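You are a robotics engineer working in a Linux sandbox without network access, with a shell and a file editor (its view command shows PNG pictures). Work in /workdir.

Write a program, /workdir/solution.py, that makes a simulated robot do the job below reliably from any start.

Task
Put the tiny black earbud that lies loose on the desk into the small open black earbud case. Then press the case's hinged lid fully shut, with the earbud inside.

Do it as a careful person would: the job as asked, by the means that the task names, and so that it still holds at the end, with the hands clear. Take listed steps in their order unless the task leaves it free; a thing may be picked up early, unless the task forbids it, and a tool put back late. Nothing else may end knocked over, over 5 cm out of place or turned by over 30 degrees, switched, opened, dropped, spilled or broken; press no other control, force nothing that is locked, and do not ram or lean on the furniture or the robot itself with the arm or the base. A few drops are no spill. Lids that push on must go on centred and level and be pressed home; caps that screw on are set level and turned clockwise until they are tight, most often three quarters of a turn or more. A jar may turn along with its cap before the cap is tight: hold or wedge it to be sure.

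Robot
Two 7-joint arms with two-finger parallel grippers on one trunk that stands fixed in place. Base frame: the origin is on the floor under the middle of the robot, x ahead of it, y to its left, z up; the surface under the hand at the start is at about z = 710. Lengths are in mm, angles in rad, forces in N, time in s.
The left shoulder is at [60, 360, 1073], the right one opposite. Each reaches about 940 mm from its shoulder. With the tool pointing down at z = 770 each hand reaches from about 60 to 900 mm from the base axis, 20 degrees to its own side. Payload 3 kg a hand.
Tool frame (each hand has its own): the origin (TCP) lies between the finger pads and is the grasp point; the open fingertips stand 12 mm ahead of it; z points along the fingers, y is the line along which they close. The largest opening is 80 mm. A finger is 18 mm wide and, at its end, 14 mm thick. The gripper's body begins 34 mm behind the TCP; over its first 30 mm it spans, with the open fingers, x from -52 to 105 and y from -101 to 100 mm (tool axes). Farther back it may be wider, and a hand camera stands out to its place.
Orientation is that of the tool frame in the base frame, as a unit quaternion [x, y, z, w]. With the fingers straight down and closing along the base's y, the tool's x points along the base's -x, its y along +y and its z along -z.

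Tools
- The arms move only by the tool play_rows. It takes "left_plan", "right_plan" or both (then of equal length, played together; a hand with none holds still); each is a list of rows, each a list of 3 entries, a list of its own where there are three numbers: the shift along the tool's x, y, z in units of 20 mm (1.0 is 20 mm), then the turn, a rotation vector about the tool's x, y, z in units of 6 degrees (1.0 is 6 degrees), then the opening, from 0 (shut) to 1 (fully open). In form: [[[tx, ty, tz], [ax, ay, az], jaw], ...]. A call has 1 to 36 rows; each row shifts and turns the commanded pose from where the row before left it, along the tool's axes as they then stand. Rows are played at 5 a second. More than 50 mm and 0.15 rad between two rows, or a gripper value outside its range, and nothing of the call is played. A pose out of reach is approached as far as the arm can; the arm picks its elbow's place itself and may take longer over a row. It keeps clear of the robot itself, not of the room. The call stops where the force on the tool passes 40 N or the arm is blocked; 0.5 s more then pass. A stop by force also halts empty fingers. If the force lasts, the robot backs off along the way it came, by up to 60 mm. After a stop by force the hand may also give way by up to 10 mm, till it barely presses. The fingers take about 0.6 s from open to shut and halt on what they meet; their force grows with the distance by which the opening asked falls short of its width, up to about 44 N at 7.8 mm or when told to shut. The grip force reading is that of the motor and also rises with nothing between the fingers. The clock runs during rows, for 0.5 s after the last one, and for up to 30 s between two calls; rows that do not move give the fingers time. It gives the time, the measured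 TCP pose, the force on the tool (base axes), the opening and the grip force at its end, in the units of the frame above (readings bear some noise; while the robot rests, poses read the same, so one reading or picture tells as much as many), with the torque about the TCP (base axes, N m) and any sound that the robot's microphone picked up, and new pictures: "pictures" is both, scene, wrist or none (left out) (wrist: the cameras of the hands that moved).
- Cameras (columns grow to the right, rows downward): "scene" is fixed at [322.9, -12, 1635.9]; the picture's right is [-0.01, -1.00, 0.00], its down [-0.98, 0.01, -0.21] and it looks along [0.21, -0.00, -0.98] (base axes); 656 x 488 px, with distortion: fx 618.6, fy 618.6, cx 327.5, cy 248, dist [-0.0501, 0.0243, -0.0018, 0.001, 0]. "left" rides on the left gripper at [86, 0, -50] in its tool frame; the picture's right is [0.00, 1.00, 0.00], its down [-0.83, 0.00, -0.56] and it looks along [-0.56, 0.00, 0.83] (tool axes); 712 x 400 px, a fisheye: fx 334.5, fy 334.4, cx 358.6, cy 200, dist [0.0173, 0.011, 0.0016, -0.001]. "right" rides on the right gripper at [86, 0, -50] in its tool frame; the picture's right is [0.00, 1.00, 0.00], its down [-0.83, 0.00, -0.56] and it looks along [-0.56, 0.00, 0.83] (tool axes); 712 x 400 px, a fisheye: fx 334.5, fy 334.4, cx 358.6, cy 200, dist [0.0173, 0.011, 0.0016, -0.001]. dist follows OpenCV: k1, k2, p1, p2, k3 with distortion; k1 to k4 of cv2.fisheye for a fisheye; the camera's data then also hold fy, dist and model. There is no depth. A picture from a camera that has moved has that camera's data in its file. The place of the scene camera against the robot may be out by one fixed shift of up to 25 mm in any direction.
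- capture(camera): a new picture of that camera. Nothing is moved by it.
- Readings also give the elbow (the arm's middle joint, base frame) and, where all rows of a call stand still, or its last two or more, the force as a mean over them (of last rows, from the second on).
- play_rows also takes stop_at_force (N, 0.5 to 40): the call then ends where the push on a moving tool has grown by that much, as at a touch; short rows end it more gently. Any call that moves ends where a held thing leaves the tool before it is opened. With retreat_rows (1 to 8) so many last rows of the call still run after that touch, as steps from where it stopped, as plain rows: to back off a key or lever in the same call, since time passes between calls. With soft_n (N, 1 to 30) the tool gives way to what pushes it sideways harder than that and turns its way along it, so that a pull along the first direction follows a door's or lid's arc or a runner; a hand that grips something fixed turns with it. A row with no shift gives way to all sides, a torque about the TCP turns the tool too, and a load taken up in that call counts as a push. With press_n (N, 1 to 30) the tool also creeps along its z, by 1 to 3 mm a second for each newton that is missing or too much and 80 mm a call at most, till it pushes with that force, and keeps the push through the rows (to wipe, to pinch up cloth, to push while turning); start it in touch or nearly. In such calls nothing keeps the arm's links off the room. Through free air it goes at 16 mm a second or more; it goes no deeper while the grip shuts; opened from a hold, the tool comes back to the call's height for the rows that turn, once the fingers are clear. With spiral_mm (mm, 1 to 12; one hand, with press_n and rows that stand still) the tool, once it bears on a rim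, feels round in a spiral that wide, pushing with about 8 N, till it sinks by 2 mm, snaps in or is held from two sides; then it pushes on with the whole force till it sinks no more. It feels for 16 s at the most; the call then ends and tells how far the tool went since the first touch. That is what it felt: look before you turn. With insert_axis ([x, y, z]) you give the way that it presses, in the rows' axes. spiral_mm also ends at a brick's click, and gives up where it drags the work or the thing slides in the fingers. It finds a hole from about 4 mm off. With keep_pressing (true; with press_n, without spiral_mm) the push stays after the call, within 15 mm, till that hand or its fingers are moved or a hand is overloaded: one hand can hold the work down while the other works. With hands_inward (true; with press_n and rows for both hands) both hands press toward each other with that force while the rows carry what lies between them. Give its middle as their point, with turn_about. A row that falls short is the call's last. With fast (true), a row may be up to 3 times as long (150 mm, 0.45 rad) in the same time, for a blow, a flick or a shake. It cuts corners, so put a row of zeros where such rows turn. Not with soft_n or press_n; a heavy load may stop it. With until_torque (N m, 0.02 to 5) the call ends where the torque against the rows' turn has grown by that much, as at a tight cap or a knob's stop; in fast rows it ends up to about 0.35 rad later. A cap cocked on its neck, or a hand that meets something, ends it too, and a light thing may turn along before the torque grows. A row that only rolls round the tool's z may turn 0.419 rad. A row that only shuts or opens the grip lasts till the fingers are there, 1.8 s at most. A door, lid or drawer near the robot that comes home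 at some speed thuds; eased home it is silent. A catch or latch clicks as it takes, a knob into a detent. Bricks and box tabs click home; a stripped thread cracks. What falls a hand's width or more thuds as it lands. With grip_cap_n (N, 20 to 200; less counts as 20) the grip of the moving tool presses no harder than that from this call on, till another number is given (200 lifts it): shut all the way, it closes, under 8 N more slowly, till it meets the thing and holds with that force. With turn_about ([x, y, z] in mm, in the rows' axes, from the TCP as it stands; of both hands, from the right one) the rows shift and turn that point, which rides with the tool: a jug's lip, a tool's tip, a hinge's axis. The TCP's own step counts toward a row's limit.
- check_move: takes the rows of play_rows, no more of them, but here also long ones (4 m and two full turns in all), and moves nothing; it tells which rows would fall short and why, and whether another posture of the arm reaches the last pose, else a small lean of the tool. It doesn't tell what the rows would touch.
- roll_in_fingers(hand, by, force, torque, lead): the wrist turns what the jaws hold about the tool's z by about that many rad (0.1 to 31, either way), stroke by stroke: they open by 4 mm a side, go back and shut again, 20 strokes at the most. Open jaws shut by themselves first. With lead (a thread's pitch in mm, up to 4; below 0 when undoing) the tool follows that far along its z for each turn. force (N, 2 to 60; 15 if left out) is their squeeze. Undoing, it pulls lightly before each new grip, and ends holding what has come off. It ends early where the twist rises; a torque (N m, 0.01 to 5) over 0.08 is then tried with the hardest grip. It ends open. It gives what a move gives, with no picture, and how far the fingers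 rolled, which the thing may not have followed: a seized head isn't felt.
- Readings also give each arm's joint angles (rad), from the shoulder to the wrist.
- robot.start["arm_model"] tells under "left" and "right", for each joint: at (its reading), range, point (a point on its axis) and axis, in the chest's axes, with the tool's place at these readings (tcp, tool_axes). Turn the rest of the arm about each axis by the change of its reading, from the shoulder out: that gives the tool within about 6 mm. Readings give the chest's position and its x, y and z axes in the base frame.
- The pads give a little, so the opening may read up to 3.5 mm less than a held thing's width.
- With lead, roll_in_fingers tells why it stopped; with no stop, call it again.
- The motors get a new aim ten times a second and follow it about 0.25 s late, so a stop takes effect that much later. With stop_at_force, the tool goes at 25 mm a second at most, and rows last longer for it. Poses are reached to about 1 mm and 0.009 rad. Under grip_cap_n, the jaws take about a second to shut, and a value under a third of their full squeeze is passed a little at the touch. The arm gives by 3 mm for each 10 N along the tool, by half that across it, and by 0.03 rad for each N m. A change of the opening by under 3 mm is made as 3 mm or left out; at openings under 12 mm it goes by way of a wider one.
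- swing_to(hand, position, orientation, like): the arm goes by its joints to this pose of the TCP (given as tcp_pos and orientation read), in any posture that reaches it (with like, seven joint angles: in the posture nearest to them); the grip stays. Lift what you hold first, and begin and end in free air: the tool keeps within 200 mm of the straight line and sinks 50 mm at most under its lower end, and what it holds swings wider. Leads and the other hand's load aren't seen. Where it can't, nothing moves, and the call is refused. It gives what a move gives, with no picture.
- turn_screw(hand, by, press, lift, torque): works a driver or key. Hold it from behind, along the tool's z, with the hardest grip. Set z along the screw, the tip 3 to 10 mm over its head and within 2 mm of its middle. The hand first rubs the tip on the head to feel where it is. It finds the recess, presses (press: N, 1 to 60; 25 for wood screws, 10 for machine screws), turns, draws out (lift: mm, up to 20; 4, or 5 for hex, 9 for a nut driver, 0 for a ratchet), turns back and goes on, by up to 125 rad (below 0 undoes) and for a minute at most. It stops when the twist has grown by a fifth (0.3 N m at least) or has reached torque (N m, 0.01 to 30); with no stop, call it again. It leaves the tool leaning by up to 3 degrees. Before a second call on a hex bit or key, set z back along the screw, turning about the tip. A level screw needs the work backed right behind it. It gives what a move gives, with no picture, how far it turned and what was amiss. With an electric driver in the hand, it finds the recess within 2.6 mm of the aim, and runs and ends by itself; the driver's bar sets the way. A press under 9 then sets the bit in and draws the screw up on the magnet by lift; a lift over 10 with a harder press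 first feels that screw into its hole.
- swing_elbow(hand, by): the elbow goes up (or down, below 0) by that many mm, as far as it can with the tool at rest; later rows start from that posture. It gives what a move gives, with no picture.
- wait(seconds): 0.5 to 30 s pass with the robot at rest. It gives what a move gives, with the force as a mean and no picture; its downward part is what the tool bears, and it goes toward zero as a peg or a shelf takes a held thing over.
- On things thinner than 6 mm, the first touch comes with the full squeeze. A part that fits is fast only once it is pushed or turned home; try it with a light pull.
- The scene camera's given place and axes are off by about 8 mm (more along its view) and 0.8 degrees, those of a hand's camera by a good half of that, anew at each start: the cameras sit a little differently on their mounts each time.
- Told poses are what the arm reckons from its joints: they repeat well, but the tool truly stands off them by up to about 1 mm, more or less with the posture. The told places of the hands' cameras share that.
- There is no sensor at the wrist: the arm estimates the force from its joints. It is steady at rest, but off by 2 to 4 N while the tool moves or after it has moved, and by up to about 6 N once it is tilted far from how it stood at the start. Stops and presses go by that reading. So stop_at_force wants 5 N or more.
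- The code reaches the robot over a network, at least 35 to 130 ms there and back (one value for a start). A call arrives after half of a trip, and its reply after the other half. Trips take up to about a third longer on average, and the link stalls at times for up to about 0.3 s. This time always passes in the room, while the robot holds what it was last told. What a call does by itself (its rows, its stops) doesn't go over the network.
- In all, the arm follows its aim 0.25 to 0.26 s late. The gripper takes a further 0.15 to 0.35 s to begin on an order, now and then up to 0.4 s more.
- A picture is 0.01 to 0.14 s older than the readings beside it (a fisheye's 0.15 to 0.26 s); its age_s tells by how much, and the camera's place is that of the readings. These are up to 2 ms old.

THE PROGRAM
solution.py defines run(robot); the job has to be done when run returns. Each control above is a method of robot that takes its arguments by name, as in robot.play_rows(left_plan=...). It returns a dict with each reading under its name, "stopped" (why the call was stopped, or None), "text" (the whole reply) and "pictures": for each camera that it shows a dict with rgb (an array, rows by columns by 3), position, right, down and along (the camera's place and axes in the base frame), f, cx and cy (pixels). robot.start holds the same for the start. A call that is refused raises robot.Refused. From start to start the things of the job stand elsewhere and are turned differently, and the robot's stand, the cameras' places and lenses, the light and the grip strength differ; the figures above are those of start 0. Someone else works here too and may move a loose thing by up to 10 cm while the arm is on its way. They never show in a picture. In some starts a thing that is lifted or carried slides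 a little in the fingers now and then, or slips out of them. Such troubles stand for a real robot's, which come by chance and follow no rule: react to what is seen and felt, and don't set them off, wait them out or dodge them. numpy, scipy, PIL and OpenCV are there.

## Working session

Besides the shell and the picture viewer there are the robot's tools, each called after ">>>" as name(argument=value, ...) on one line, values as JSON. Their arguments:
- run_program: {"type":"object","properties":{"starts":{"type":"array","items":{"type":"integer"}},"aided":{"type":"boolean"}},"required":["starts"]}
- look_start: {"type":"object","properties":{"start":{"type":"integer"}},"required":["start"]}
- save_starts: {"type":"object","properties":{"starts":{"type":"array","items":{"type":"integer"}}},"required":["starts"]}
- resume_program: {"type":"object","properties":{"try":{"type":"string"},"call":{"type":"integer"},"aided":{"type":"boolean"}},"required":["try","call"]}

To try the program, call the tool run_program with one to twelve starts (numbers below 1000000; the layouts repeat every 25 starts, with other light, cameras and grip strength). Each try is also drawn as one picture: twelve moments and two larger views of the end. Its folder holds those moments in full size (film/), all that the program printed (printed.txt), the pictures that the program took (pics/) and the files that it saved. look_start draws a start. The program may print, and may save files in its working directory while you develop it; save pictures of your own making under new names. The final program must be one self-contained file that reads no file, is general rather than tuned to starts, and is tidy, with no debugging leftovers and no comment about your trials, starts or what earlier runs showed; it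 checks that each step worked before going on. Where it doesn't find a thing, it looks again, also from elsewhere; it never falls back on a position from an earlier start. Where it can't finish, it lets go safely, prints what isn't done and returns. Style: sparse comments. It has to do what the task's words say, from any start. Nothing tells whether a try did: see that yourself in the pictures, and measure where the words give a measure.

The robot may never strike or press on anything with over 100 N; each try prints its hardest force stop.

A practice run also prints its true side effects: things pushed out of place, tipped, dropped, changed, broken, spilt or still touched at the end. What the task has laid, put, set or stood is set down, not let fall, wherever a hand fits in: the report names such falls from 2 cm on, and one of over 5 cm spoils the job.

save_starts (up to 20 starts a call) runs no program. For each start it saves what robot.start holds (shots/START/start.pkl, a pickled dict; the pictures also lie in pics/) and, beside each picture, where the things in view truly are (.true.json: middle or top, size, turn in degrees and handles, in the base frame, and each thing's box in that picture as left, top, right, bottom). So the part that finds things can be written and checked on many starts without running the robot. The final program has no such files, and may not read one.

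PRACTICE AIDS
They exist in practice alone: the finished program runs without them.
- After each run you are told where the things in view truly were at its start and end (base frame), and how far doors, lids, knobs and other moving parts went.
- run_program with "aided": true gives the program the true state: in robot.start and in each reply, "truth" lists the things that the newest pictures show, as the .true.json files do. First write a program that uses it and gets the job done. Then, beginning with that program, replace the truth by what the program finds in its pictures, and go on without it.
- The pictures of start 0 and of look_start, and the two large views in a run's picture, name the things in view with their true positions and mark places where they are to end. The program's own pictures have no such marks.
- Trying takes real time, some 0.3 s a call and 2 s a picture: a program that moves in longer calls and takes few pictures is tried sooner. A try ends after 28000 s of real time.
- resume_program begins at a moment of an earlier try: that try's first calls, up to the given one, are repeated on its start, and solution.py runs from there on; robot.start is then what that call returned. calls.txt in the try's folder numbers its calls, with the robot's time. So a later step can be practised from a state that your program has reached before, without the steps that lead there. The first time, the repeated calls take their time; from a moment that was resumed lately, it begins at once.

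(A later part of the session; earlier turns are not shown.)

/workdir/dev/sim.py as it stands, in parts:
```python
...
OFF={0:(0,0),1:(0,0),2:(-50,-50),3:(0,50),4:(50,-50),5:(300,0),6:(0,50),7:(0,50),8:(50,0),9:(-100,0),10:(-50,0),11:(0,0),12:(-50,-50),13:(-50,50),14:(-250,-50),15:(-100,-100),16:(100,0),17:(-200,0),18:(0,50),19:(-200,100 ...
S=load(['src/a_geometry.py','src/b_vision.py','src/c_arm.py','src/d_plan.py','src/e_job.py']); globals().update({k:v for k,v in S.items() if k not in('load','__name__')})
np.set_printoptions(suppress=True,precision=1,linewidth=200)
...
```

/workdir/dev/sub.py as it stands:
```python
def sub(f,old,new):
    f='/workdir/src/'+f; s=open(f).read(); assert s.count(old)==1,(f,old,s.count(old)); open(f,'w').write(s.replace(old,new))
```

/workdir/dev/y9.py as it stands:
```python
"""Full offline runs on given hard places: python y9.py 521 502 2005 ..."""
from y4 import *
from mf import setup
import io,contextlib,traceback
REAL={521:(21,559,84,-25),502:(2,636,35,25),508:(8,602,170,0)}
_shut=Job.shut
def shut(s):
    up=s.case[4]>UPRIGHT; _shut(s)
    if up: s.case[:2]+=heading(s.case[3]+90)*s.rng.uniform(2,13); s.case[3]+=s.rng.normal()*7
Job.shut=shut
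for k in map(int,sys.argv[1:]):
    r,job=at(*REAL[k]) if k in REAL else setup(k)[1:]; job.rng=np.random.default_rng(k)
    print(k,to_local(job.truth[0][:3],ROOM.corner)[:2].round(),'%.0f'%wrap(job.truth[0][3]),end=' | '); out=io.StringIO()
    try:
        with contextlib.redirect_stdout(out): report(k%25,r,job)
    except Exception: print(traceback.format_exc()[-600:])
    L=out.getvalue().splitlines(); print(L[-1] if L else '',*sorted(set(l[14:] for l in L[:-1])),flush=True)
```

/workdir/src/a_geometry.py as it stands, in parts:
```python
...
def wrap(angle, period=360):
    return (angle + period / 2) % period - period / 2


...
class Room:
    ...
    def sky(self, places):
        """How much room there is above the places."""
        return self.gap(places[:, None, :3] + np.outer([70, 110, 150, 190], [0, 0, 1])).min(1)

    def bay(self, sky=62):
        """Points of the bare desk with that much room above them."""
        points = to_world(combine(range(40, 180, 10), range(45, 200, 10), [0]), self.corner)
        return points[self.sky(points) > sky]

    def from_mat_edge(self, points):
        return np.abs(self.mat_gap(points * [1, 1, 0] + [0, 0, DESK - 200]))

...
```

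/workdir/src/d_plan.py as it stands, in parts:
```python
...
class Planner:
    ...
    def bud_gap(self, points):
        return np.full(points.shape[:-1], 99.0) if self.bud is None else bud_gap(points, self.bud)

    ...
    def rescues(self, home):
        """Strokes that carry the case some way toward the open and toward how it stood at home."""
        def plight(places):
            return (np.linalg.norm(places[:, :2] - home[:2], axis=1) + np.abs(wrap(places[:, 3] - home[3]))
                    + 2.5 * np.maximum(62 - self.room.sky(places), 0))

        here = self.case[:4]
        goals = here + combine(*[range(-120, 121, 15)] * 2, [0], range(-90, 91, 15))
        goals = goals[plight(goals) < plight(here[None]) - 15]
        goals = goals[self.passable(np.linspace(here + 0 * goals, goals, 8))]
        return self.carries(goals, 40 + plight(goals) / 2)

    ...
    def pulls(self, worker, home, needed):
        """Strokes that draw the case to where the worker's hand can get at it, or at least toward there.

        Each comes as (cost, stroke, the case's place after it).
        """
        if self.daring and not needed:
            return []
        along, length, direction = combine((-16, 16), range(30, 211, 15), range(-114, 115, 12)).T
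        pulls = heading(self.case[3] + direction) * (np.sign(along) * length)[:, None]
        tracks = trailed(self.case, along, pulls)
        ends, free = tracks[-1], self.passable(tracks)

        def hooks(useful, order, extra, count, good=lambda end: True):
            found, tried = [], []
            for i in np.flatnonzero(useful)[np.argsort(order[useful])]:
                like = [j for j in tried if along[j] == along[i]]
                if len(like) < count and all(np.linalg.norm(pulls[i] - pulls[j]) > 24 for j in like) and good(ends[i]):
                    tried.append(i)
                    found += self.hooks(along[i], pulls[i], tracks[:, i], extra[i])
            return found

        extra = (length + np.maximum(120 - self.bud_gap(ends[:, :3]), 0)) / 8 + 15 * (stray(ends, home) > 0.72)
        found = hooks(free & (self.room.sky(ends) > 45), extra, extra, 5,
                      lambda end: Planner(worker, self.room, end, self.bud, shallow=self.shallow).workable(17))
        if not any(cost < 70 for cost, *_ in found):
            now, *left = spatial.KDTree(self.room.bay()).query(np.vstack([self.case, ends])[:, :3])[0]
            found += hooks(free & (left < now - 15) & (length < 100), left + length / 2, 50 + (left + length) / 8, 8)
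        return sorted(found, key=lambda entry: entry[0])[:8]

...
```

```bash
cd /workdir/dev; export OMP_NUM_THREADS=1; python - <<'E'
from sub import sub
sub('d_plan.py','''            return (np.linalg.norm(places[:, :2] - home[:2], axis=1) + np.abs(wrap(places[:, 3] - home[3]))
                    + 2.5 * np.maximum(62 - self.room.sky(places), 0))
''','''            astray = np.linalg.norm(places[:, :2] - home[:2], axis=1) + np.abs(wrap(places[:, 3] - home[3]))
            return self.room.from_bay(places) + (astray + np.maximum(120 - self.bud_gap(places[:, :3]), 0)) / 3
''')
sub('d_plan.py','plight(here[None]) - 15]','plight(here[None]) - 10]')
sub('d_plan.py','40 + plight(goals) / 2)','40 + plight(goals))')
sub('d_plan.py','''            now, *left = spatial.KDTree(self.room.bay()).query(np.vstack([self.case, ends])[:, :3])[0]
''','''            now, left = self.room.from_bay(self.case), self.room.from_bay(ends)
''')
sub('a_geometry.py','''    def from_mat_edge(self, points):''','''    def from_bay(self, places):
        return spatial.KDTree(self.bay()).query(places[..., :3])[0]

    def from_mat_edge(self, points):''')
E
(timeout 580 sh -c "python sim.py 20 21; python y9.py 521 2005 2036" > /tmp/a.txt 2>&1 &); timeout 570 python y9.py 502 2066 2105 2118 2161 2020 > /tmp/b.txt 2>&1; sleep 3; cat /tmp/a.txt /tmp/b.txt
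```

```text
20 ok room 12 j 0.35 rows 504 laden 35 z56 stray 0.70 t102 draw[p-18 r22 30mm] carry[p-36 r22 lid100 o80 111mm -15deg] grip[p-6 r26 o46 d9] put[p-6 r21 fall11 tilt0 ac-0 y-90] shut[p0 r31] shut[p0 r21] carry[p-24 r12 lid0 o80 109mm -5deg]
21 ok room 6 j 0.25 rows 470 laden 33 z49 stray 0.70 t54 draw[p6 r13 30mm] draw[p-24 r15 90mm] grip[p-12 r74 o46 d4] put[p-6 r13 fall1 tilt6 ac-0 y90] shut[p0 r19] shut[p6 r25] carry[p-18 r7 lid0 o80 73mm 23deg]
521 [316. 176.] -25 | 21 ok room 4 j 0.12 rows 670 laden 25 z45 stray 0.70 t158 carry[p12 r14 lid100 o30 77mm 30deg] carry[p12 r17 lid90 o30 15mm 0deg] drawL[p48 r10 120mm] grip[p0 r59 o46 d10] put[p0 r21 fall18 tilt0 ac-2 y100] shut[p0 r27] shut[p0 r29] carry[p6 r4 lid0 o80 159mm -69deg]
2005 [140.  60.] 111 | 5 ok room 9 j 0.19 rows 415 laden 54 z61 stray 0.83 t19 grip[p-36 r9 o80 d27] LAY grip[p-36 r48 o46 d0] put[p-42 r14 fall31 tilt-6 ac-0 y-90] shut[p-36 r31] shut[p-36 r44]
2036 [149. 208.] -171 | 11 ok room 10 j 0.14 rows 462 laden 36 z77 stray 0.70 t60 carry[p72 r10 lid100 o80 142mm 15deg] grip[p18 r24 o46 d-3] put[p18 r19 fall18 tilt0 ac-2 y80] shut[p-24 r23] shut[p-12 r24] carry[p-30 r20 lid0 o58 113mm -2deg]
502 [244. 178.] 25 | 2 ok room 8 j 0.18 rows 586 laden 54 z46 stray 0.70 t78 carry[p12 r8 lid100 o80 15mm 0deg] draw[p0 r12 90mm] grip[p-30 r19 o80 d10] LAY grip[p0 r22 o46 d-6] put[p0 r22 fall11 tilt0 ac0 y100] shut[p0 r34] shut[p0 r29] carry[p0 r17 lid0 o80 6mm -12deg]
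2066 [181. 210.] -99 | 16 ok room 9 j 0.19 rows 809 laden 20 z44 stray 0.70 t106 carryL[p-12 r12 lid100 o80 46mm 30deg] draw[p-30 r17 60mm] grip[p0 r22 o64 d-12] put[p0 r24 fall18 tilt0 ac-2 y70] shut[p0 r29] shut[p0 r29] carryL[p48 r10 lid0 o80 121mm -30deg] carry[p-36 r8 lid0 o80 108mm -9deg]
2105 [151.  66.] 89 | 5 FAIL room 57 j 0.34 rows 127 laden 0 z0 stray 1.05 t67 no safe way to grip the earbud.
2118 [108. 253.] 145 | 18 FAIL room 23 j 0.29 rows 135 laden 0 z0 stray 1.72 t82 no safe way to grip the earbud.
2161 [157. 204.] -151 | 11 ok room 7 j 0.14 rows 591 laden 36 z51 stray 0.70 t179 carry[p-24 r7 lid100 o80 103mm 15deg] grip[p-24 r33 o80 d27] put[p-24 r20 fall18 tilt0 ac-0 y-90] shut[p18 r22] shut[p24 r22] carry[p24 r23 lid0 o58 49mm -30deg] carry[p-30 r12 lid0 o58 133mm 9deg]
```

```bash
cd /workdir; ls; ls dev | head -100; wc -l src/*; cat src/d_plan.py
```

```text
dev
dev_a.png
dev_b.png
pics
runs
shots
solution.py
solution_final_v2.py
solution_final_v3.py
solution_final_v4.py
solution_final_v5.py
solution_final_v6.py
solution_final_v7.py
src
src_bak10
src_bak5
src_bak6
src_bak7
src_bak8
src_bak9
start0
summ.py
aided.py
build.sh
c1.py
c10.py
c11.py
c12.py
c13.py
c14.py
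c15.py
c16.py
c2.py
c3.py
c4.py
c5.py
c6.py
c7.py
c8.py
c9.py
calib.pkl
cam.py
d.sh
d1.pkl
d_plan_via.bak
e1.py
e2.py
e3.py
fake.py
feas.py
feas2.py
feas3.py
fit0.py
g1.py
g2.py
g3.py
geo.py
glint.pkl
h1.py
h2.py
hullfit.py
inject.py
inside.py
kin0.py
lib0.py
log1.pkl
log2.pkl
log3.pkl
m1.py
m2.py
mc.py
mf.py
mk.sh
mont.py
mounts.pkl
mr.py
probe_hull.py
probe_link.py
rec.py
rep.py
s1.py
s2.py
s3.py
sg.py
sheet.py
sim.py
sim_old.py
sub.py
t1.py
t10.py
t11.py
t12.py
t2.py
t3.py
t4.py
t5.py
t6.py
t7.py
t8.py
t9.py
tidy.py
tr.py
tr2.sh
tum.py
v1.py
v10.py
v2.py
v3.py
v4.py
v5.py
v6.py
v7.py
v8.py
v9.py
vl.py
w1.py
w2.py
w3.py
w4.py
w5.py
x20.py
x216.py
  276 src/a_geometry.py
  317 src/b_vision.py
  127 src/c_arm.py
  453 src/d_plan.py
  370 src/e_job.py
 1543 total

# ---------------------------------------------------------------- strokes: a few poses that do one thing, with a cost

def corners(strokes):
    return np.swapaxes(strokes, 0, 1)


def steps(strokes, step=7):
    """The poses along the strokes, last first."""
    return np.concatenate([between(corners(strokes), step)[::-1], strokes[None, :, 0]])


def keeps(poses, *rules):
    """Which strokes, given as their poses step by step, obey every rule (gap, shape, margin)."""
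    clear = np.ones(poses.shape[1], bool)
    for step in poses:
        for gap, shape, margin in rules:
            clear[clear] = least(gap, shape, step[clear]) > margin
    return clear


def case_alone(lid):
    """The gap to the case in its own frame."""
    return functools.partial(case_gap, case=np.array([0, 0, 0, 0, lid]))


def dipping(goal, rise, slant=1):
    """Strokes that come down to the goal, along the fingers or (slant 0) upright."""
    down = tool_axes(goal)[..., 2]
    down[:, :2] *= np.reshape(slant, (-1, 1))
    return np.stack([shifted(goal, down * (rise / down[:, 2])[:, None]), goal], 1)


def tip_over(spot, height, yaw, pitch, side):
    """Poses with a fingertip's lowest part at that spot; side 0 is both fingers, shut."""
    poses = np.c_[np.zeros((len(yaw), 2)), height + tip_drop(pitch), yaw, pitch, 80 * np.abs(side)]
    tip = np.c_[-8.75 * np.sign(pitch), 47 * side, np.full(len(yaw), 12)]
    poses[:, :2] = spot - np.einsum("nij,nj->ni", tool_axes(poses), tip)[:, :2]
    return poses


def pick_strokes(bud):
    """Grips from all sides. Off centre, one finger sweeps the earbud to the other."""
    grips = np.array([(46, 0), (64, 16), (64, -16), (80, 22), (80, -22), (80, 27), (80, -27)])
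    hovers = np.array([(0, 30, 0), (25, 25, 4), (-25, 25, 4), (40, 12, 9), (-40, 12, 9)])
    yaw, pitch, grip, hover = combine(range(0, 360, 6), PITCHES, range(len(grips)), range(len(hovers))).T
    (opening, aside), (back, up, penalty) = grips[grip.astype(int)].T, hovers[hover.astype(int)].T
    goal = np.c_[bud[:2] + heading(yaw - 90) * aside[:, None], bud[2] + 1.5 + tip_drop(pitch), yaw, pitch, opening]
    cost = penalty + (pitch / 12) ** 2 + (aside / 7) ** 2 + (wrap(yaw - bud[3], 90) / 7) ** 2
    cost += np.abs(wrap(yaw - bud[3], 180)) / 45
    return np.stack([shifted(goal, np.c_[heading(yaw) * back[:, None], up]), goal], 1), cost


@functools.cache
def insert_strokes(grip_pitch, width, lid, shallow):
    """In the case's frame, each as deep as it can go or (shallow) with the fingers hardly past the rim.

    Only jaws that close along the case's length fit in. An earbud that is let go at a tilt, or clips
    the rim, tumbles and may end upright in the lid's way.
    """
    cargo, gap, found, costs = held_bud(grip_pitch), case_alone(lid), [], []
    left = combine(range(0, 360, 10), PITCHES, (0, -10, 10))
    left = left[np.abs(left[:, 1] - grip_pitch) <= np.where(left[:, 0] % 180 == 90, 24, 0)]
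    for fall, across in combine((1, 3, 5, 8, 11) * (not shallow) + (14, 17.5, 21, 26, 31), (0, -2, 2)):
        yaw, pitch, along = left.T
        goal = np.c_[np.zeros((len(left), 3)), yaw, pitch, np.full(len(left), width)]
        points = placed(cargo, goal)
        goal[:, :2] = np.c_[along, 0 * along + across] - points[..., :2].mean(1)
        goal[:, 2] = CASE_FLOOR + fall + np.maximum(tip_drop(pitch) - 1.5, -points[..., 2].min(1))
        strokes = dipping(goal, max(CASE_RIM + 11 - CASE_FLOOR - fall, 6))
        fit = keeps(steps(strokes), (gap, FINGERS, 2.8 if shallow or fall < 10 else 2), (gap, cargo, 0.8), (gap, PALM, 4))
        fit[fit] = keeps(steps(opened(strokes[fit], width + RELEASE)), (gap, FINGERS, 0.7))
        cost = (pitch / 12) ** 2 + np.abs(along) / 3 + across ** 2 + np.abs(pitch - grip_pitch) * (0.2 + fall / 4)
        found.append(strokes[fit])
        costs.append(cost[fit] + 1.3 * fall + 40 * (fall > 20))
        left = left[~fit]
    return np.concatenate(found), np.concatenate(costs)


def lid_spot(length, depth, angle):
    """Where a point of the lid lies, that far from the hinge and from the lid's rim."""
    return HINGE + turn("x", -angle) @ [0, -length, depth]


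@functools.cache
def shut_strokes(angle):
    """In the case's frame: a fingertip rides on the lid as it turns.

    The hinge is too stiff for a level push, which would only slide the case. So an upright lid is
    drawn over by its top edge while the finger bears on it; after that it can be pressed down.
    """
    yaw, pitch, side, along = combine(range(0, 360, 10), PITCHES, (0, 1, -1), (0, -10, 10)).T
    ahead, aside = np.abs(heading(yaw)).T
    sole = np.where(side, 7, 14) * ahead + 8.75 * aside * (pitch == 0)  # half the tip's lowest part, across the case
    if angle > UPRIGHT:
        spots = [lid_spot(LID_LENGTH, 6, stage) + [0, 0, 1] for stage in (angle, (angle + LEANING) / 2, LEANING)]
        back = -sole  # a load on the edge's far side would hold the lid open
    else:
        spots = [lid_spot(27, LID, stage) for stage in (angle, angle / 2, 0)]
        back = sole
    spots = [spots[0] + [0, 0, 16], *spots, spots[-1] * [1, 1, 0] + [0, 0, spots[0][2] + 8]]
    strokes = np.stack([tip_over(np.c_[along, across + back], height, yaw, pitch, side) for _, across, height in spots], 1)
    fit = keeps(corners(strokes), (case_alone(LID_OPEN), PALM, 4))
    cost = (pitch / 12) ** 2 + (14 - sole) / 2 + 4 * np.abs(side) + np.abs(along) / 3
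    return strokes[fit], cost[fit]


def riding(pose, case, end):
    """From above the lid: the poses that keep the fingertip on it, without slipping, till it stands at end."""
    poses, count = [], int((case[4] - end) / 5) + 2
    forward = np.r_[heading(case[3] - 90), 0] * np.radians(case[4] - end) / (count - 1)
    for angle in np.linspace(case[4], end, count):
        for _ in range(8):
            gaps = lid_gap(points := placed(TIP_SKIN, pose), [*case[:4], angle])
            pose = raised(pose, -gaps.min())
        poses.append(pose)
        pose = shifted(pose, forward * (points[gaps.argmin(), 2] - case[2] - CASE_RIM))
    return np.array(poses)


@functools.cache
def hook_strokes(along, lid):
    """In the case's frame: one finger dips into it, that far from its middle."""
    found, costs = [], []
    left = combine(range(0, 360, 10), PITCHES, (1, -1), (0, 1))
    for depth, inward, across in combine((9, 6), (0, 4), (0, -4, 4)):
        yaw, pitch, side, slant = left.T
        goal = tip_over(np.array([along - np.sign(along) * inward, across]), CASE_RIM - depth, yaw, pitch, side)
        strokes = dipping(goal, depth + 7, slant)
        fit = keeps(steps(strokes), (case_alone(lid), FINGERS, 2.2))
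        fit[fit] = keeps(corners(strokes[fit]), (case_alone(lid), PALM, 6))
        found.append(strokes[fit])
        costs.append(((pitch / 12) ** 2 + inward / 2 + abs(across) / 2 + 9 - depth)[fit])
        left = left[~fit]
    return np.concatenate(found), np.concatenate(costs)


@functools.cache
def clasp_strokes(lid):
    """In the case's frame: grips on the shut case or on its upright lid, across it or end to end."""
    side, skew, pitch, along, slant = combine(
        range(0, 360, 90), (0, -12, 12, -24, 24), range(-60, 79, 6) if lid else PITCHES,
        (0, -13, 13, -24, 24) if lid else (0, -9, 9, -16, 16), (1, 0, 2)).T
    endwise = side % 180 > 0
    goal = np.c_[along, 0 * along, 3 + tip_drop(pitch), side + skew, pitch, np.where(endwise, 80, 30 if lid else 58)]
    if lid:
        goal[:, 1], goal[:, 2] = lid_spot(20, LID / 2, lid)[1], np.where(endwise, 41, 49 - (along / 9) ** 2)
        goal[:, :3] -= 4 * tool_axes(goal)[..., 2]
    strokes = dipping(goal, (62 if lid else 39.3) + tip_drop(pitch) - goal[:, 2], slant)
    fit = (~endwise | (along == 0)) & ((np.abs(skew) < 20) | endwise & (not lid)) & ((pitch != 0) | (slant == 1))
    fit[fit] = keeps(steps(strokes[fit]), (case_alone(lid), HAND, 4))
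    cost = (pitch / 14) ** 2 + np.abs(along) / 3 + 8 * (endwise != bool(lid)) + np.abs(skew) / 2 + np.abs(slant - 1)
    return strokes[fit], cost[fit]


def stray(places, home):
    """How far out of place a thing is; 1 is the most that it may be."""
    return np.maximum(np.linalg.norm(places[..., :2] - home[:2], axis=-1) / 50, np.abs(wrap(places[..., 3] - home[3])) / 30)


def trailed(case, along, pulls, count=12):
    """The places that the case passes while a finger inside draws it along; it swings in behind the finger."""
    places, step = [np.tile(case, (len(pulls), 1))], pulls * (1 - 6 / np.linalg.norm(pulls, axis=1, keepdims=True)) / count
    for _ in range(count):
        place = places[-1].copy()
        lever = along[:, None] * heading(place[:, 3])
        place[:, 3] += np.degrees(lever[:, 0] * step[:, 1] - lever[:, 1] * step[:, 0]) / (along ** 2 + 44 ** 2)
        place[:, :2] += lever + step - along[:, None] * heading(place[:, 3])
        places.append(place)
    return np.array(places)


# ---------------------------------------------------------------- planning

def cheapest(graph):
    """The nodes on the cheapest way from the first to the last, or None."""
    before = sparse.csgraph.dijkstra(graph, indices=0, return_predecessors=True)[1]
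    chain = [len(before) - 1]
    while chain[-1] > 0:
        chain.append(before[chain[-1]])
    return np.array(chain[::-1]) if chain[-1] == 0 else None


def shunned(poses, faults):
    return 5.0 ** (span(poses[:, None], faults) < 55).sum(1)


class Planner:
    """Chooses strokes and routes for one arm among the furniture, the case and the earbud."""

    MARGINS = np.array([ROOMY, 11.0])

    def __init__(self, arm, room, case, bud, grip=None, daring=False, wary=False, shallow=False):
        self.arm, self.room, self.case, self.bud, self.grip = arm, room, case, bud, grip
        self.daring, self.shallow, self.low = daring, shallow, grip is not None and not wary
        self.lid = 0 if case is None or case[4] <= AJAR else 10 * int(case[4] / 10 + 0.65)
        self.shape = HAND if grip is None else np.vstack([HAND, held_bud(grip[0])])

    def case_gap(self, points):
        return np.full(points.shape[:-1], 99.0) if self.case is None else case_gap(points, self.case)

    def bud_gap(self, points):
        return np.full(points.shape[:-1], 99.0) if self.bud is None else bud_gap(points, self.bud)

    def gaps(self, poses):
        """For each pose, its distance from the furniture and from all else."""
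        points = placed(self.shape, poses)
        low = points[..., 2] < DESK + 75
        others = np.full(low.shape, 99.0)
        others[low] = np.min([gap(points[low]) for gap in (self.room.ground_gap, self.case_gap, self.bud_gap)], 0)
        return np.stack([self.room.gap(points).min(-1), others.min(-1)], -1)

    def rank(self, strokes, cost, fits=None, tight=None, count=6):
        """The best few strokes that are safe and within reach, as (cost, stroke)."""
        tight = tight or (GRAZING if self.daring else TIGHT)
        strokes = self.arm.unwrapped(strokes)
        travel = span(self.arm.pose, strokes[:, 0])
        cost = cost + (0.01 if self.grip is None else 0.03) * travel + 2 * (travel > 12)
        order = np.argsort(cost)
        order = order[self.arm.within_reach(strokes[order]).all(1)]
        best = []
        for batch in np.array_split(order, len(order) // 400 + 1):
            if not len(batch) or len(best) >= count and best[-1][0] < cost[batch[0]]:
                break
            batch = batch[keeps(corners(strokes[batch]), (self.room.gap, PALM[::6], tight),
                                (self.room.gap, self.shape, tight), (self.room.ground_gap, PALM, 6))]
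            if len(batch) and fits:
                batch = batch[fits(strokes[batch])]
            if len(batch):
                slack, room = self.arm.foresee(self.room, corners(strokes[batch]), jump=True).min(1)
                room = np.minimum(room, least(self.room.gap, self.shape, steps(strokes[batch], 14)).min(0))
                total = cost[batch] + np.interp(room, [GRAZING, 10, ROOMY], [80, 24, 0]) + 30 * np.maximum(0.2 - slack, 0)
                good = (room > tight) & (slack > 0)
                best = sorted(best + list(zip(total[good], batch[good])))[:count]
        return [(total, strokes[number]) for total, number in best]

    def exposure(self, poses):
        """The harm if the earbud slipped here: it may bounce off the desk, and it is hard to see on the mat."""
        spot, height = poses[:, :3], poses[:, 2] - DESK
        return (self.grip is not None) * (6 * (self.room.from_edge(spot) < height / 2) + 2 * (self.room.level(spot) > DESK))

    def rates(self, poses, limits):
        """What a mm of travel costs. The earbud is best carried low over the bare desk; else the hand flies high."""
        gaps = np.concatenate([self.gaps(part) for part in np.array_split(poses, len(poses) // 200 + 1)])
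        height = poses[:, 2] - DESK
        extra = np.maximum(height - 50, 0) / 5 if self.low else np.maximum(95 - height, 0) / 25
        extra += self.exposure(poses)
        extra += ((np.maximum(self.MARGINS - gaps, 0) / [3.5, 3]) ** 2).sum(-1)
        return np.where((gaps < limits).any(-1), BARRED, 1 + extra)

    def tolls(self, a, b, limits, faults):
        """What straight legs cost."""
        poses = np.linspace(a, b, 12).reshape(-1, 6)
        return span(a, b) * (self.rates(poses, limits) * shunned(poses, faults)).reshape(12, -1).mean(0)

    def scatter(self, start, goal, count):
        """Random poses round the straight way, between the start and the goal."""
        share = RANDOM.uniform(-0.3, 1.3, (count, 1)).clip(0, 1)
        spread = RANDOM.choice([12, 25, 50, 100], (count, 1)) * [1, 1, 1, 0.3, 0.12, 0]
        spread[::2, 2] *= 0.15 if self.low else 1.3
        poses = start + share * (goal - start) + RANDOM.normal(size=(count, 6)) * spread
        return np.vstack([start, poses[self.arm.within_reach(poses) & (poses[:, 2] > DESK + 15)], goal])

    def route(self, stroke, count):
        """A cheap free path to the stroke's start over so many random poses, as (cost, path), or None."""
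        start, goal, faults = self.arm.pose, stroke[0], np.zeros((0, 6))
        limits = np.minimum(self.gaps(np.array([start, goal])).min(0) - 1, [TIGHT + 2, 5])
        nodes = self.scatter(start, goal, count)
        rate = self.rates(nodes, limits)
        nodes, rate = nodes[rate < BARRED], rate[rate < BARRED]
        length, near = spatial.KDTree(nodes * SPAN).query(nodes * SPAN, min(20, len(nodes)))
        graph = sparse.csr_array(((length * (1 + length / 60) * (rate[:, None] + rate[near]) / 2).ravel(),
                                  (np.repeat(range(len(nodes)), near.shape[1]), near.ravel())))
        graph = graph.maximum(graph.T)
        for _ in range(150):
            chain = cheapest(graph)
            if chain is None or len(faults) > min(count, 6):
                return None
            a, b = chain[:-1], chain[1:]
            barred = self.tolls(nodes[a], nodes[b], limits, faults[:0]) > BARRED / 12
            if barred.any():
                graph[a[barred], b[barred]] = np.inf
                continue
            i, j = np.triu_indices(len(chain), 1)
            i, j = np.array([i, j])[:, (j - i < 3) | (i % 2 + j % 2 == 0) | (j == len(chain) - 1)]
            shortcuts = 25 + self.tolls(nodes[chain[i]], nodes[chain[j]], limits, faults)
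            path = nodes[chain[cheapest(sparse.csr_array((shortcuts, (i, j)), (len(chain),) * 2))]]
            poses, whole = between(path, 6), np.concatenate([path[1:], stroke[1:]])
            rates, (slack, room) = self.rates(poses, limits - 1), self.arm.foresee(self.room, whole[:, None])[..., 0]
            at_work = room[len(between(path, 25)) - 1:].min()
            strained = (slack <= 0) | (room < min(room[0] - 1, np.clip(at_work - 1, GRAZING, TIGHT + 2)))
            bad = np.concatenate([poses[rates == BARRED], between([start, *whole], 25)[strained]])
            if not len(bad):
                return rates.mean() * span(path[:-1], path[1:]).sum(), path[1:]
            faults = np.vstack([faults, bad[len(bad) // 2]])
            graph.data *= shunned(nodes, faults[-1:])[graph.indices]
        return None

    def looks(self, target, yaw, distance, slant, opening):
        """Poses from which the hand's camera has a free view of the target in the middle of its picture."""
        swing, tilt, scale = combine(range(-120, 121, 15), range(-30, 16, 5), (0.85, 1, 1.15, 1.4)).T
        poses = opened(np.c_[np.zeros((len(swing), 3)), yaw + swing, 34 - slant + tilt, 0 * swing], opening)
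        axes = tool_axes(poses)
        eyes = target - (scale * distance)[:, None] * (axes @ SIGHT)
        poses[:, :3] = eyes - axes @ CAMERA
        view = self.room.gap(np.linspace(eyes, target + [0, 0, 25], 20)).min(0)
        cost = np.abs(swing) + np.abs(tilt) + 100 * np.abs(scale - 1) + 4 * np.maximum(30 - view, 0)
        high = keeps(poses[None], (self.room.ground_gap, HAND, 70))
        return self.rank(poses[high, None], (cost + 10 * self.exposure(poses))[high], tight=25)

    def picks(self):
        def fits(strokes):
            closing = [strokes[:, -1] * [1, 1, 1, 1, 1, share] for share in (0.7, 0.45, 0.2)]
            return keeps(np.concatenate([closing, steps(strokes, 12)]),
                         (self.room.ground_gap, FINGERS, 1.2), (self.case_gap, HAND, 4))

        strokes, cost = pick_strokes(self.bud)
        prospects = self.prospects()
        cost += np.interp(strokes[:, -1, 4], PITCHES, np.minimum(prospects - prospects.min(), REGRIP))
        spot = strokes[:, -1, :3]
        good = (self.room.level(spot) == self.bud[2]) & (self.room.from_edge(spot) > 8)
        return self.rank(strokes[good], cost[good], fits)

    def lays(self):
        """Strokes that set the held earbud down on the bare desk."""
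        bay, (pitch, width) = self.room.bay(sky=35), self.grip
        crowding = np.maximum(70 - self.room.sky(bay), 0) + np.maximum(110 - np.linalg.norm(bay - self.case[:3], axis=1), 0)
        spot, yaw = combine(range(len(bay)), range(0, 360, 30)).T.astype(int)
        goal = np.c_[bay[spot] + [0, 0, 2 + tip_drop(pitch)], yaw, np.tile([pitch, width], (len(yaw), 1))]
        strokes = dipping(goal, 25, 0)
        clear = keeps(corners(strokes), (self.case_gap, FINGERS, 25), (self.case_gap, PALM, 10))
        return self.rank(strokes[clear], crowding[spot[clear]] / 2)

    def inserts(self, grip=None, **options):
        strokes, cost = insert_strokes(*grip or self.grip, self.lid, self.shallow)
        return self.rank(attach(strokes, self.case), cost, **options)

    def prospects(self):
        """What putting the earbud in will cost after a grip at each pitch."""
        return np.array([(self.inserts((pitch, 15), count=1) or [(BARRED,)])[0][0] for pitch in PITCHES])

    def shuts(self, **options):
        strokes, cost = shut_strokes(round(self.case[4] / 4) * 4)
        return self.rank(attach(strokes, self.case), cost, **options)

    def clasps(self, **options):
        strokes, cost = clasp_strokes(self.lid)
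        return self.rank(attach(strokes, self.case), cost, **options)

    def carries(self, goals, misses):
        """Strokes that lift the case a little and set it down at one of those places."""
        def fits(strokes):
            return keeps(steps(strokes, 14), (self.bud_gap, HAND, 4))

        goals = np.c_[goals[:, :3], self.case[3] + wrap(goals[:, 3] - self.case[3])]
        clasps = self.clasps(count=9999)
        if not clasps or not len(goals):
            return []
        cost, first = map(np.array, zip(*clasps[::len(clasps) * len(goals) // 150000 + 1]))
        lasts = [attach(shifted(first[:, ::-1], -self.case[:3]), goal - [0, 0, 0, self.case[3]]) for goal in goals]
        strokes = [np.concatenate([first, raised(first[:, 1:], 8), raised(last[:, :1], 8), last], 1) for last in lasts]
        return self.rank(np.concatenate(strokes), np.add.outer(misses, cost).ravel(), fits)

    def returns(self, home):
        shifts = np.vstack([circle(radius, 0, count) for radius, count in ((0, 1), (14, 6), (26, 10), (35, 14))])
        spot, twist = combine(range(len(shifts)), (0, -10, 10, -19, 19)).T
        shifts = shifts[spot.astype(int)]
        goals = home[:4] + np.c_[shifts, twist]
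        miss = (np.linalg.norm(shifts, axis=1) / 11) ** 2 + (twist / 7) ** 2
        good = self.passable(np.array([np.broadcast_to(home[:4], goals.shape), goals]))
        return self.carries(goals[good], miss[good])

    def rescues(self, home):
        """Strokes that carry the case some way toward the open and toward how it stood at home."""
        def plight(places):
            astray = np.linalg.norm(places[:, :2] - home[:2], axis=1) + np.abs(wrap(places[:, 3] - home[3]))
            return self.room.from_bay(places) + (astray + np.maximum(120 - self.bud_gap(places[:, :3]), 0)) / 3

        here = self.case[:4]
        goals = here + combine(*[range(-120, 121, 15)] * 2, [0], range(-90, 91, 15))
        goals = goals[plight(goals) < plight(here[None]) - 10]
        goals = goals[self.passable(np.linspace(here + 0 * goals, goals, 8))]
        return self.carries(goals, 40 + plight(goals))

    def returnable(self, home):
        """Whether the case is in its place, or could be taken back there once it is shut."""
        shut = Planner(self.arm, self.room, np.r_[self.case[:4], 0], None)
        return stray(self.case, home) < 0.72 or bool(shut.clasps(tight=15, count=1))

    def workable(self, tight):
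        """Whether what is left to do can be done with the case where it stands."""
        if self.bud is not None:
            kinds = [insert_strokes(pitch, 15, self.lid, self.shallow) for pitch in PITCHES[PITCHES > -30]]
            strokes, cost = map(np.concatenate, zip(*kinds))
            good = cost < (45 if tight > GRAZING else BARRED)
            if not self.rank(attach(strokes[good], self.case), cost[good], tight=tight, count=1):
                return False
        return bool(self.shuts(tight=tight, count=1))

    def pulls(self, worker, home, needed):
        """Strokes that draw the case to where the worker's hand can get at it, or at least toward there.

        Each comes as (cost, stroke, the case's place after it).
        """
        if self.daring and not needed:
            return []
        along, length, direction = combine((-16, 16), range(30, 211, 15), range(-114, 115, 12)).T
        pulls = heading(self.case[3] + direction) * (np.sign(along) * length)[:, None]
        tracks = trailed(self.case, along, pulls)
        ends, free = tracks[-1], self.passable(tracks)

        def hooks(useful, order, extra, count, good=lambda end: True):
            found, tried = [], []
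            for i in np.flatnonzero(useful)[np.argsort(order[useful])]:
                like = [j for j in tried if along[j] == along[i]]
                if len(like) < count and all(np.linalg.norm(pulls[i] - pulls[j]) > 24 for j in like) and good(ends[i]):
                    tried.append(i)
                    found += self.hooks(along[i], pulls[i], tracks[:, i], extra[i])
            return found

        extra = (length + np.maximum(120 - self.bud_gap(ends[:, :3]), 0)) / 8 + 15 * (stray(ends, home) > 0.72)
        found = hooks(free & (self.room.sky(ends) > 45), extra, extra, 5,
                      lambda end: Planner(worker, self.room, end, self.bud, shallow=self.shallow).workable(17))
        if not any(cost < 70 for cost, *_ in found):
            now, left = self.room.from_bay(self.case), self.room.from_bay(ends)
            found += hooks(free & (left < now - 15) & (length < 100), left + length / 2, 50 + (left + length) / 8, 8)
        return sorted(found, key=lambda entry: entry[0])[:8]

    def passable(self, track):
        """Which of the case's tracks stay away from the desk's and the mat's edges and from other things."""
        turned = np.concatenate([heading(track[..., 3]), 0 * track[..., :1]], -1)
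        tips = track[..., :3] + np.multiply.outer([-16, 16], turned)
        room, clear = self.room, True
        for gap, margin in ((room.from_edge, 28), (room.from_mat_edge, 28), (self.bud_gap, 42), (room.gap, 35)):
            gaps = gap(tips).min(0)
            clear &= (gaps > np.minimum(margin, gaps[0] - 1)).all(0)
        return clear

    def hooks(self, along, pull, track, extra):
        def fits(strokes):
            clear = keeps(steps(strokes, 15), (self.room.ground_gap, FINGERS, 3), (self.bud_gap, HAND, 4))
            for share, place in zip(np.linspace(0, 1, len(track))[2::2], track[2::2]):
                poses = strokes[None, clear, 1] + share * np.r_[pull, 0, 0, 0, 0]
                lid = functools.partial(lid_gap, case=place)
                clear[clear] = keeps(poses, (lid, PALM, 5), (lid, FINGERS, 0))
            return clear

        strokes, cost = hook_strokes(along, self.lid)
        strokes = attach(strokes, self.case)
        strokes = np.concatenate([strokes, shifted(strokes[:, ::-1], np.r_[pull, 0])], 1)
        cost = cost + extra + abs(track[-1, 3] - track[0, 3]) / 8
        return [(*entry, track[-1]) for entry in self.rank(strokes, cost, fits, count=2)]
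```

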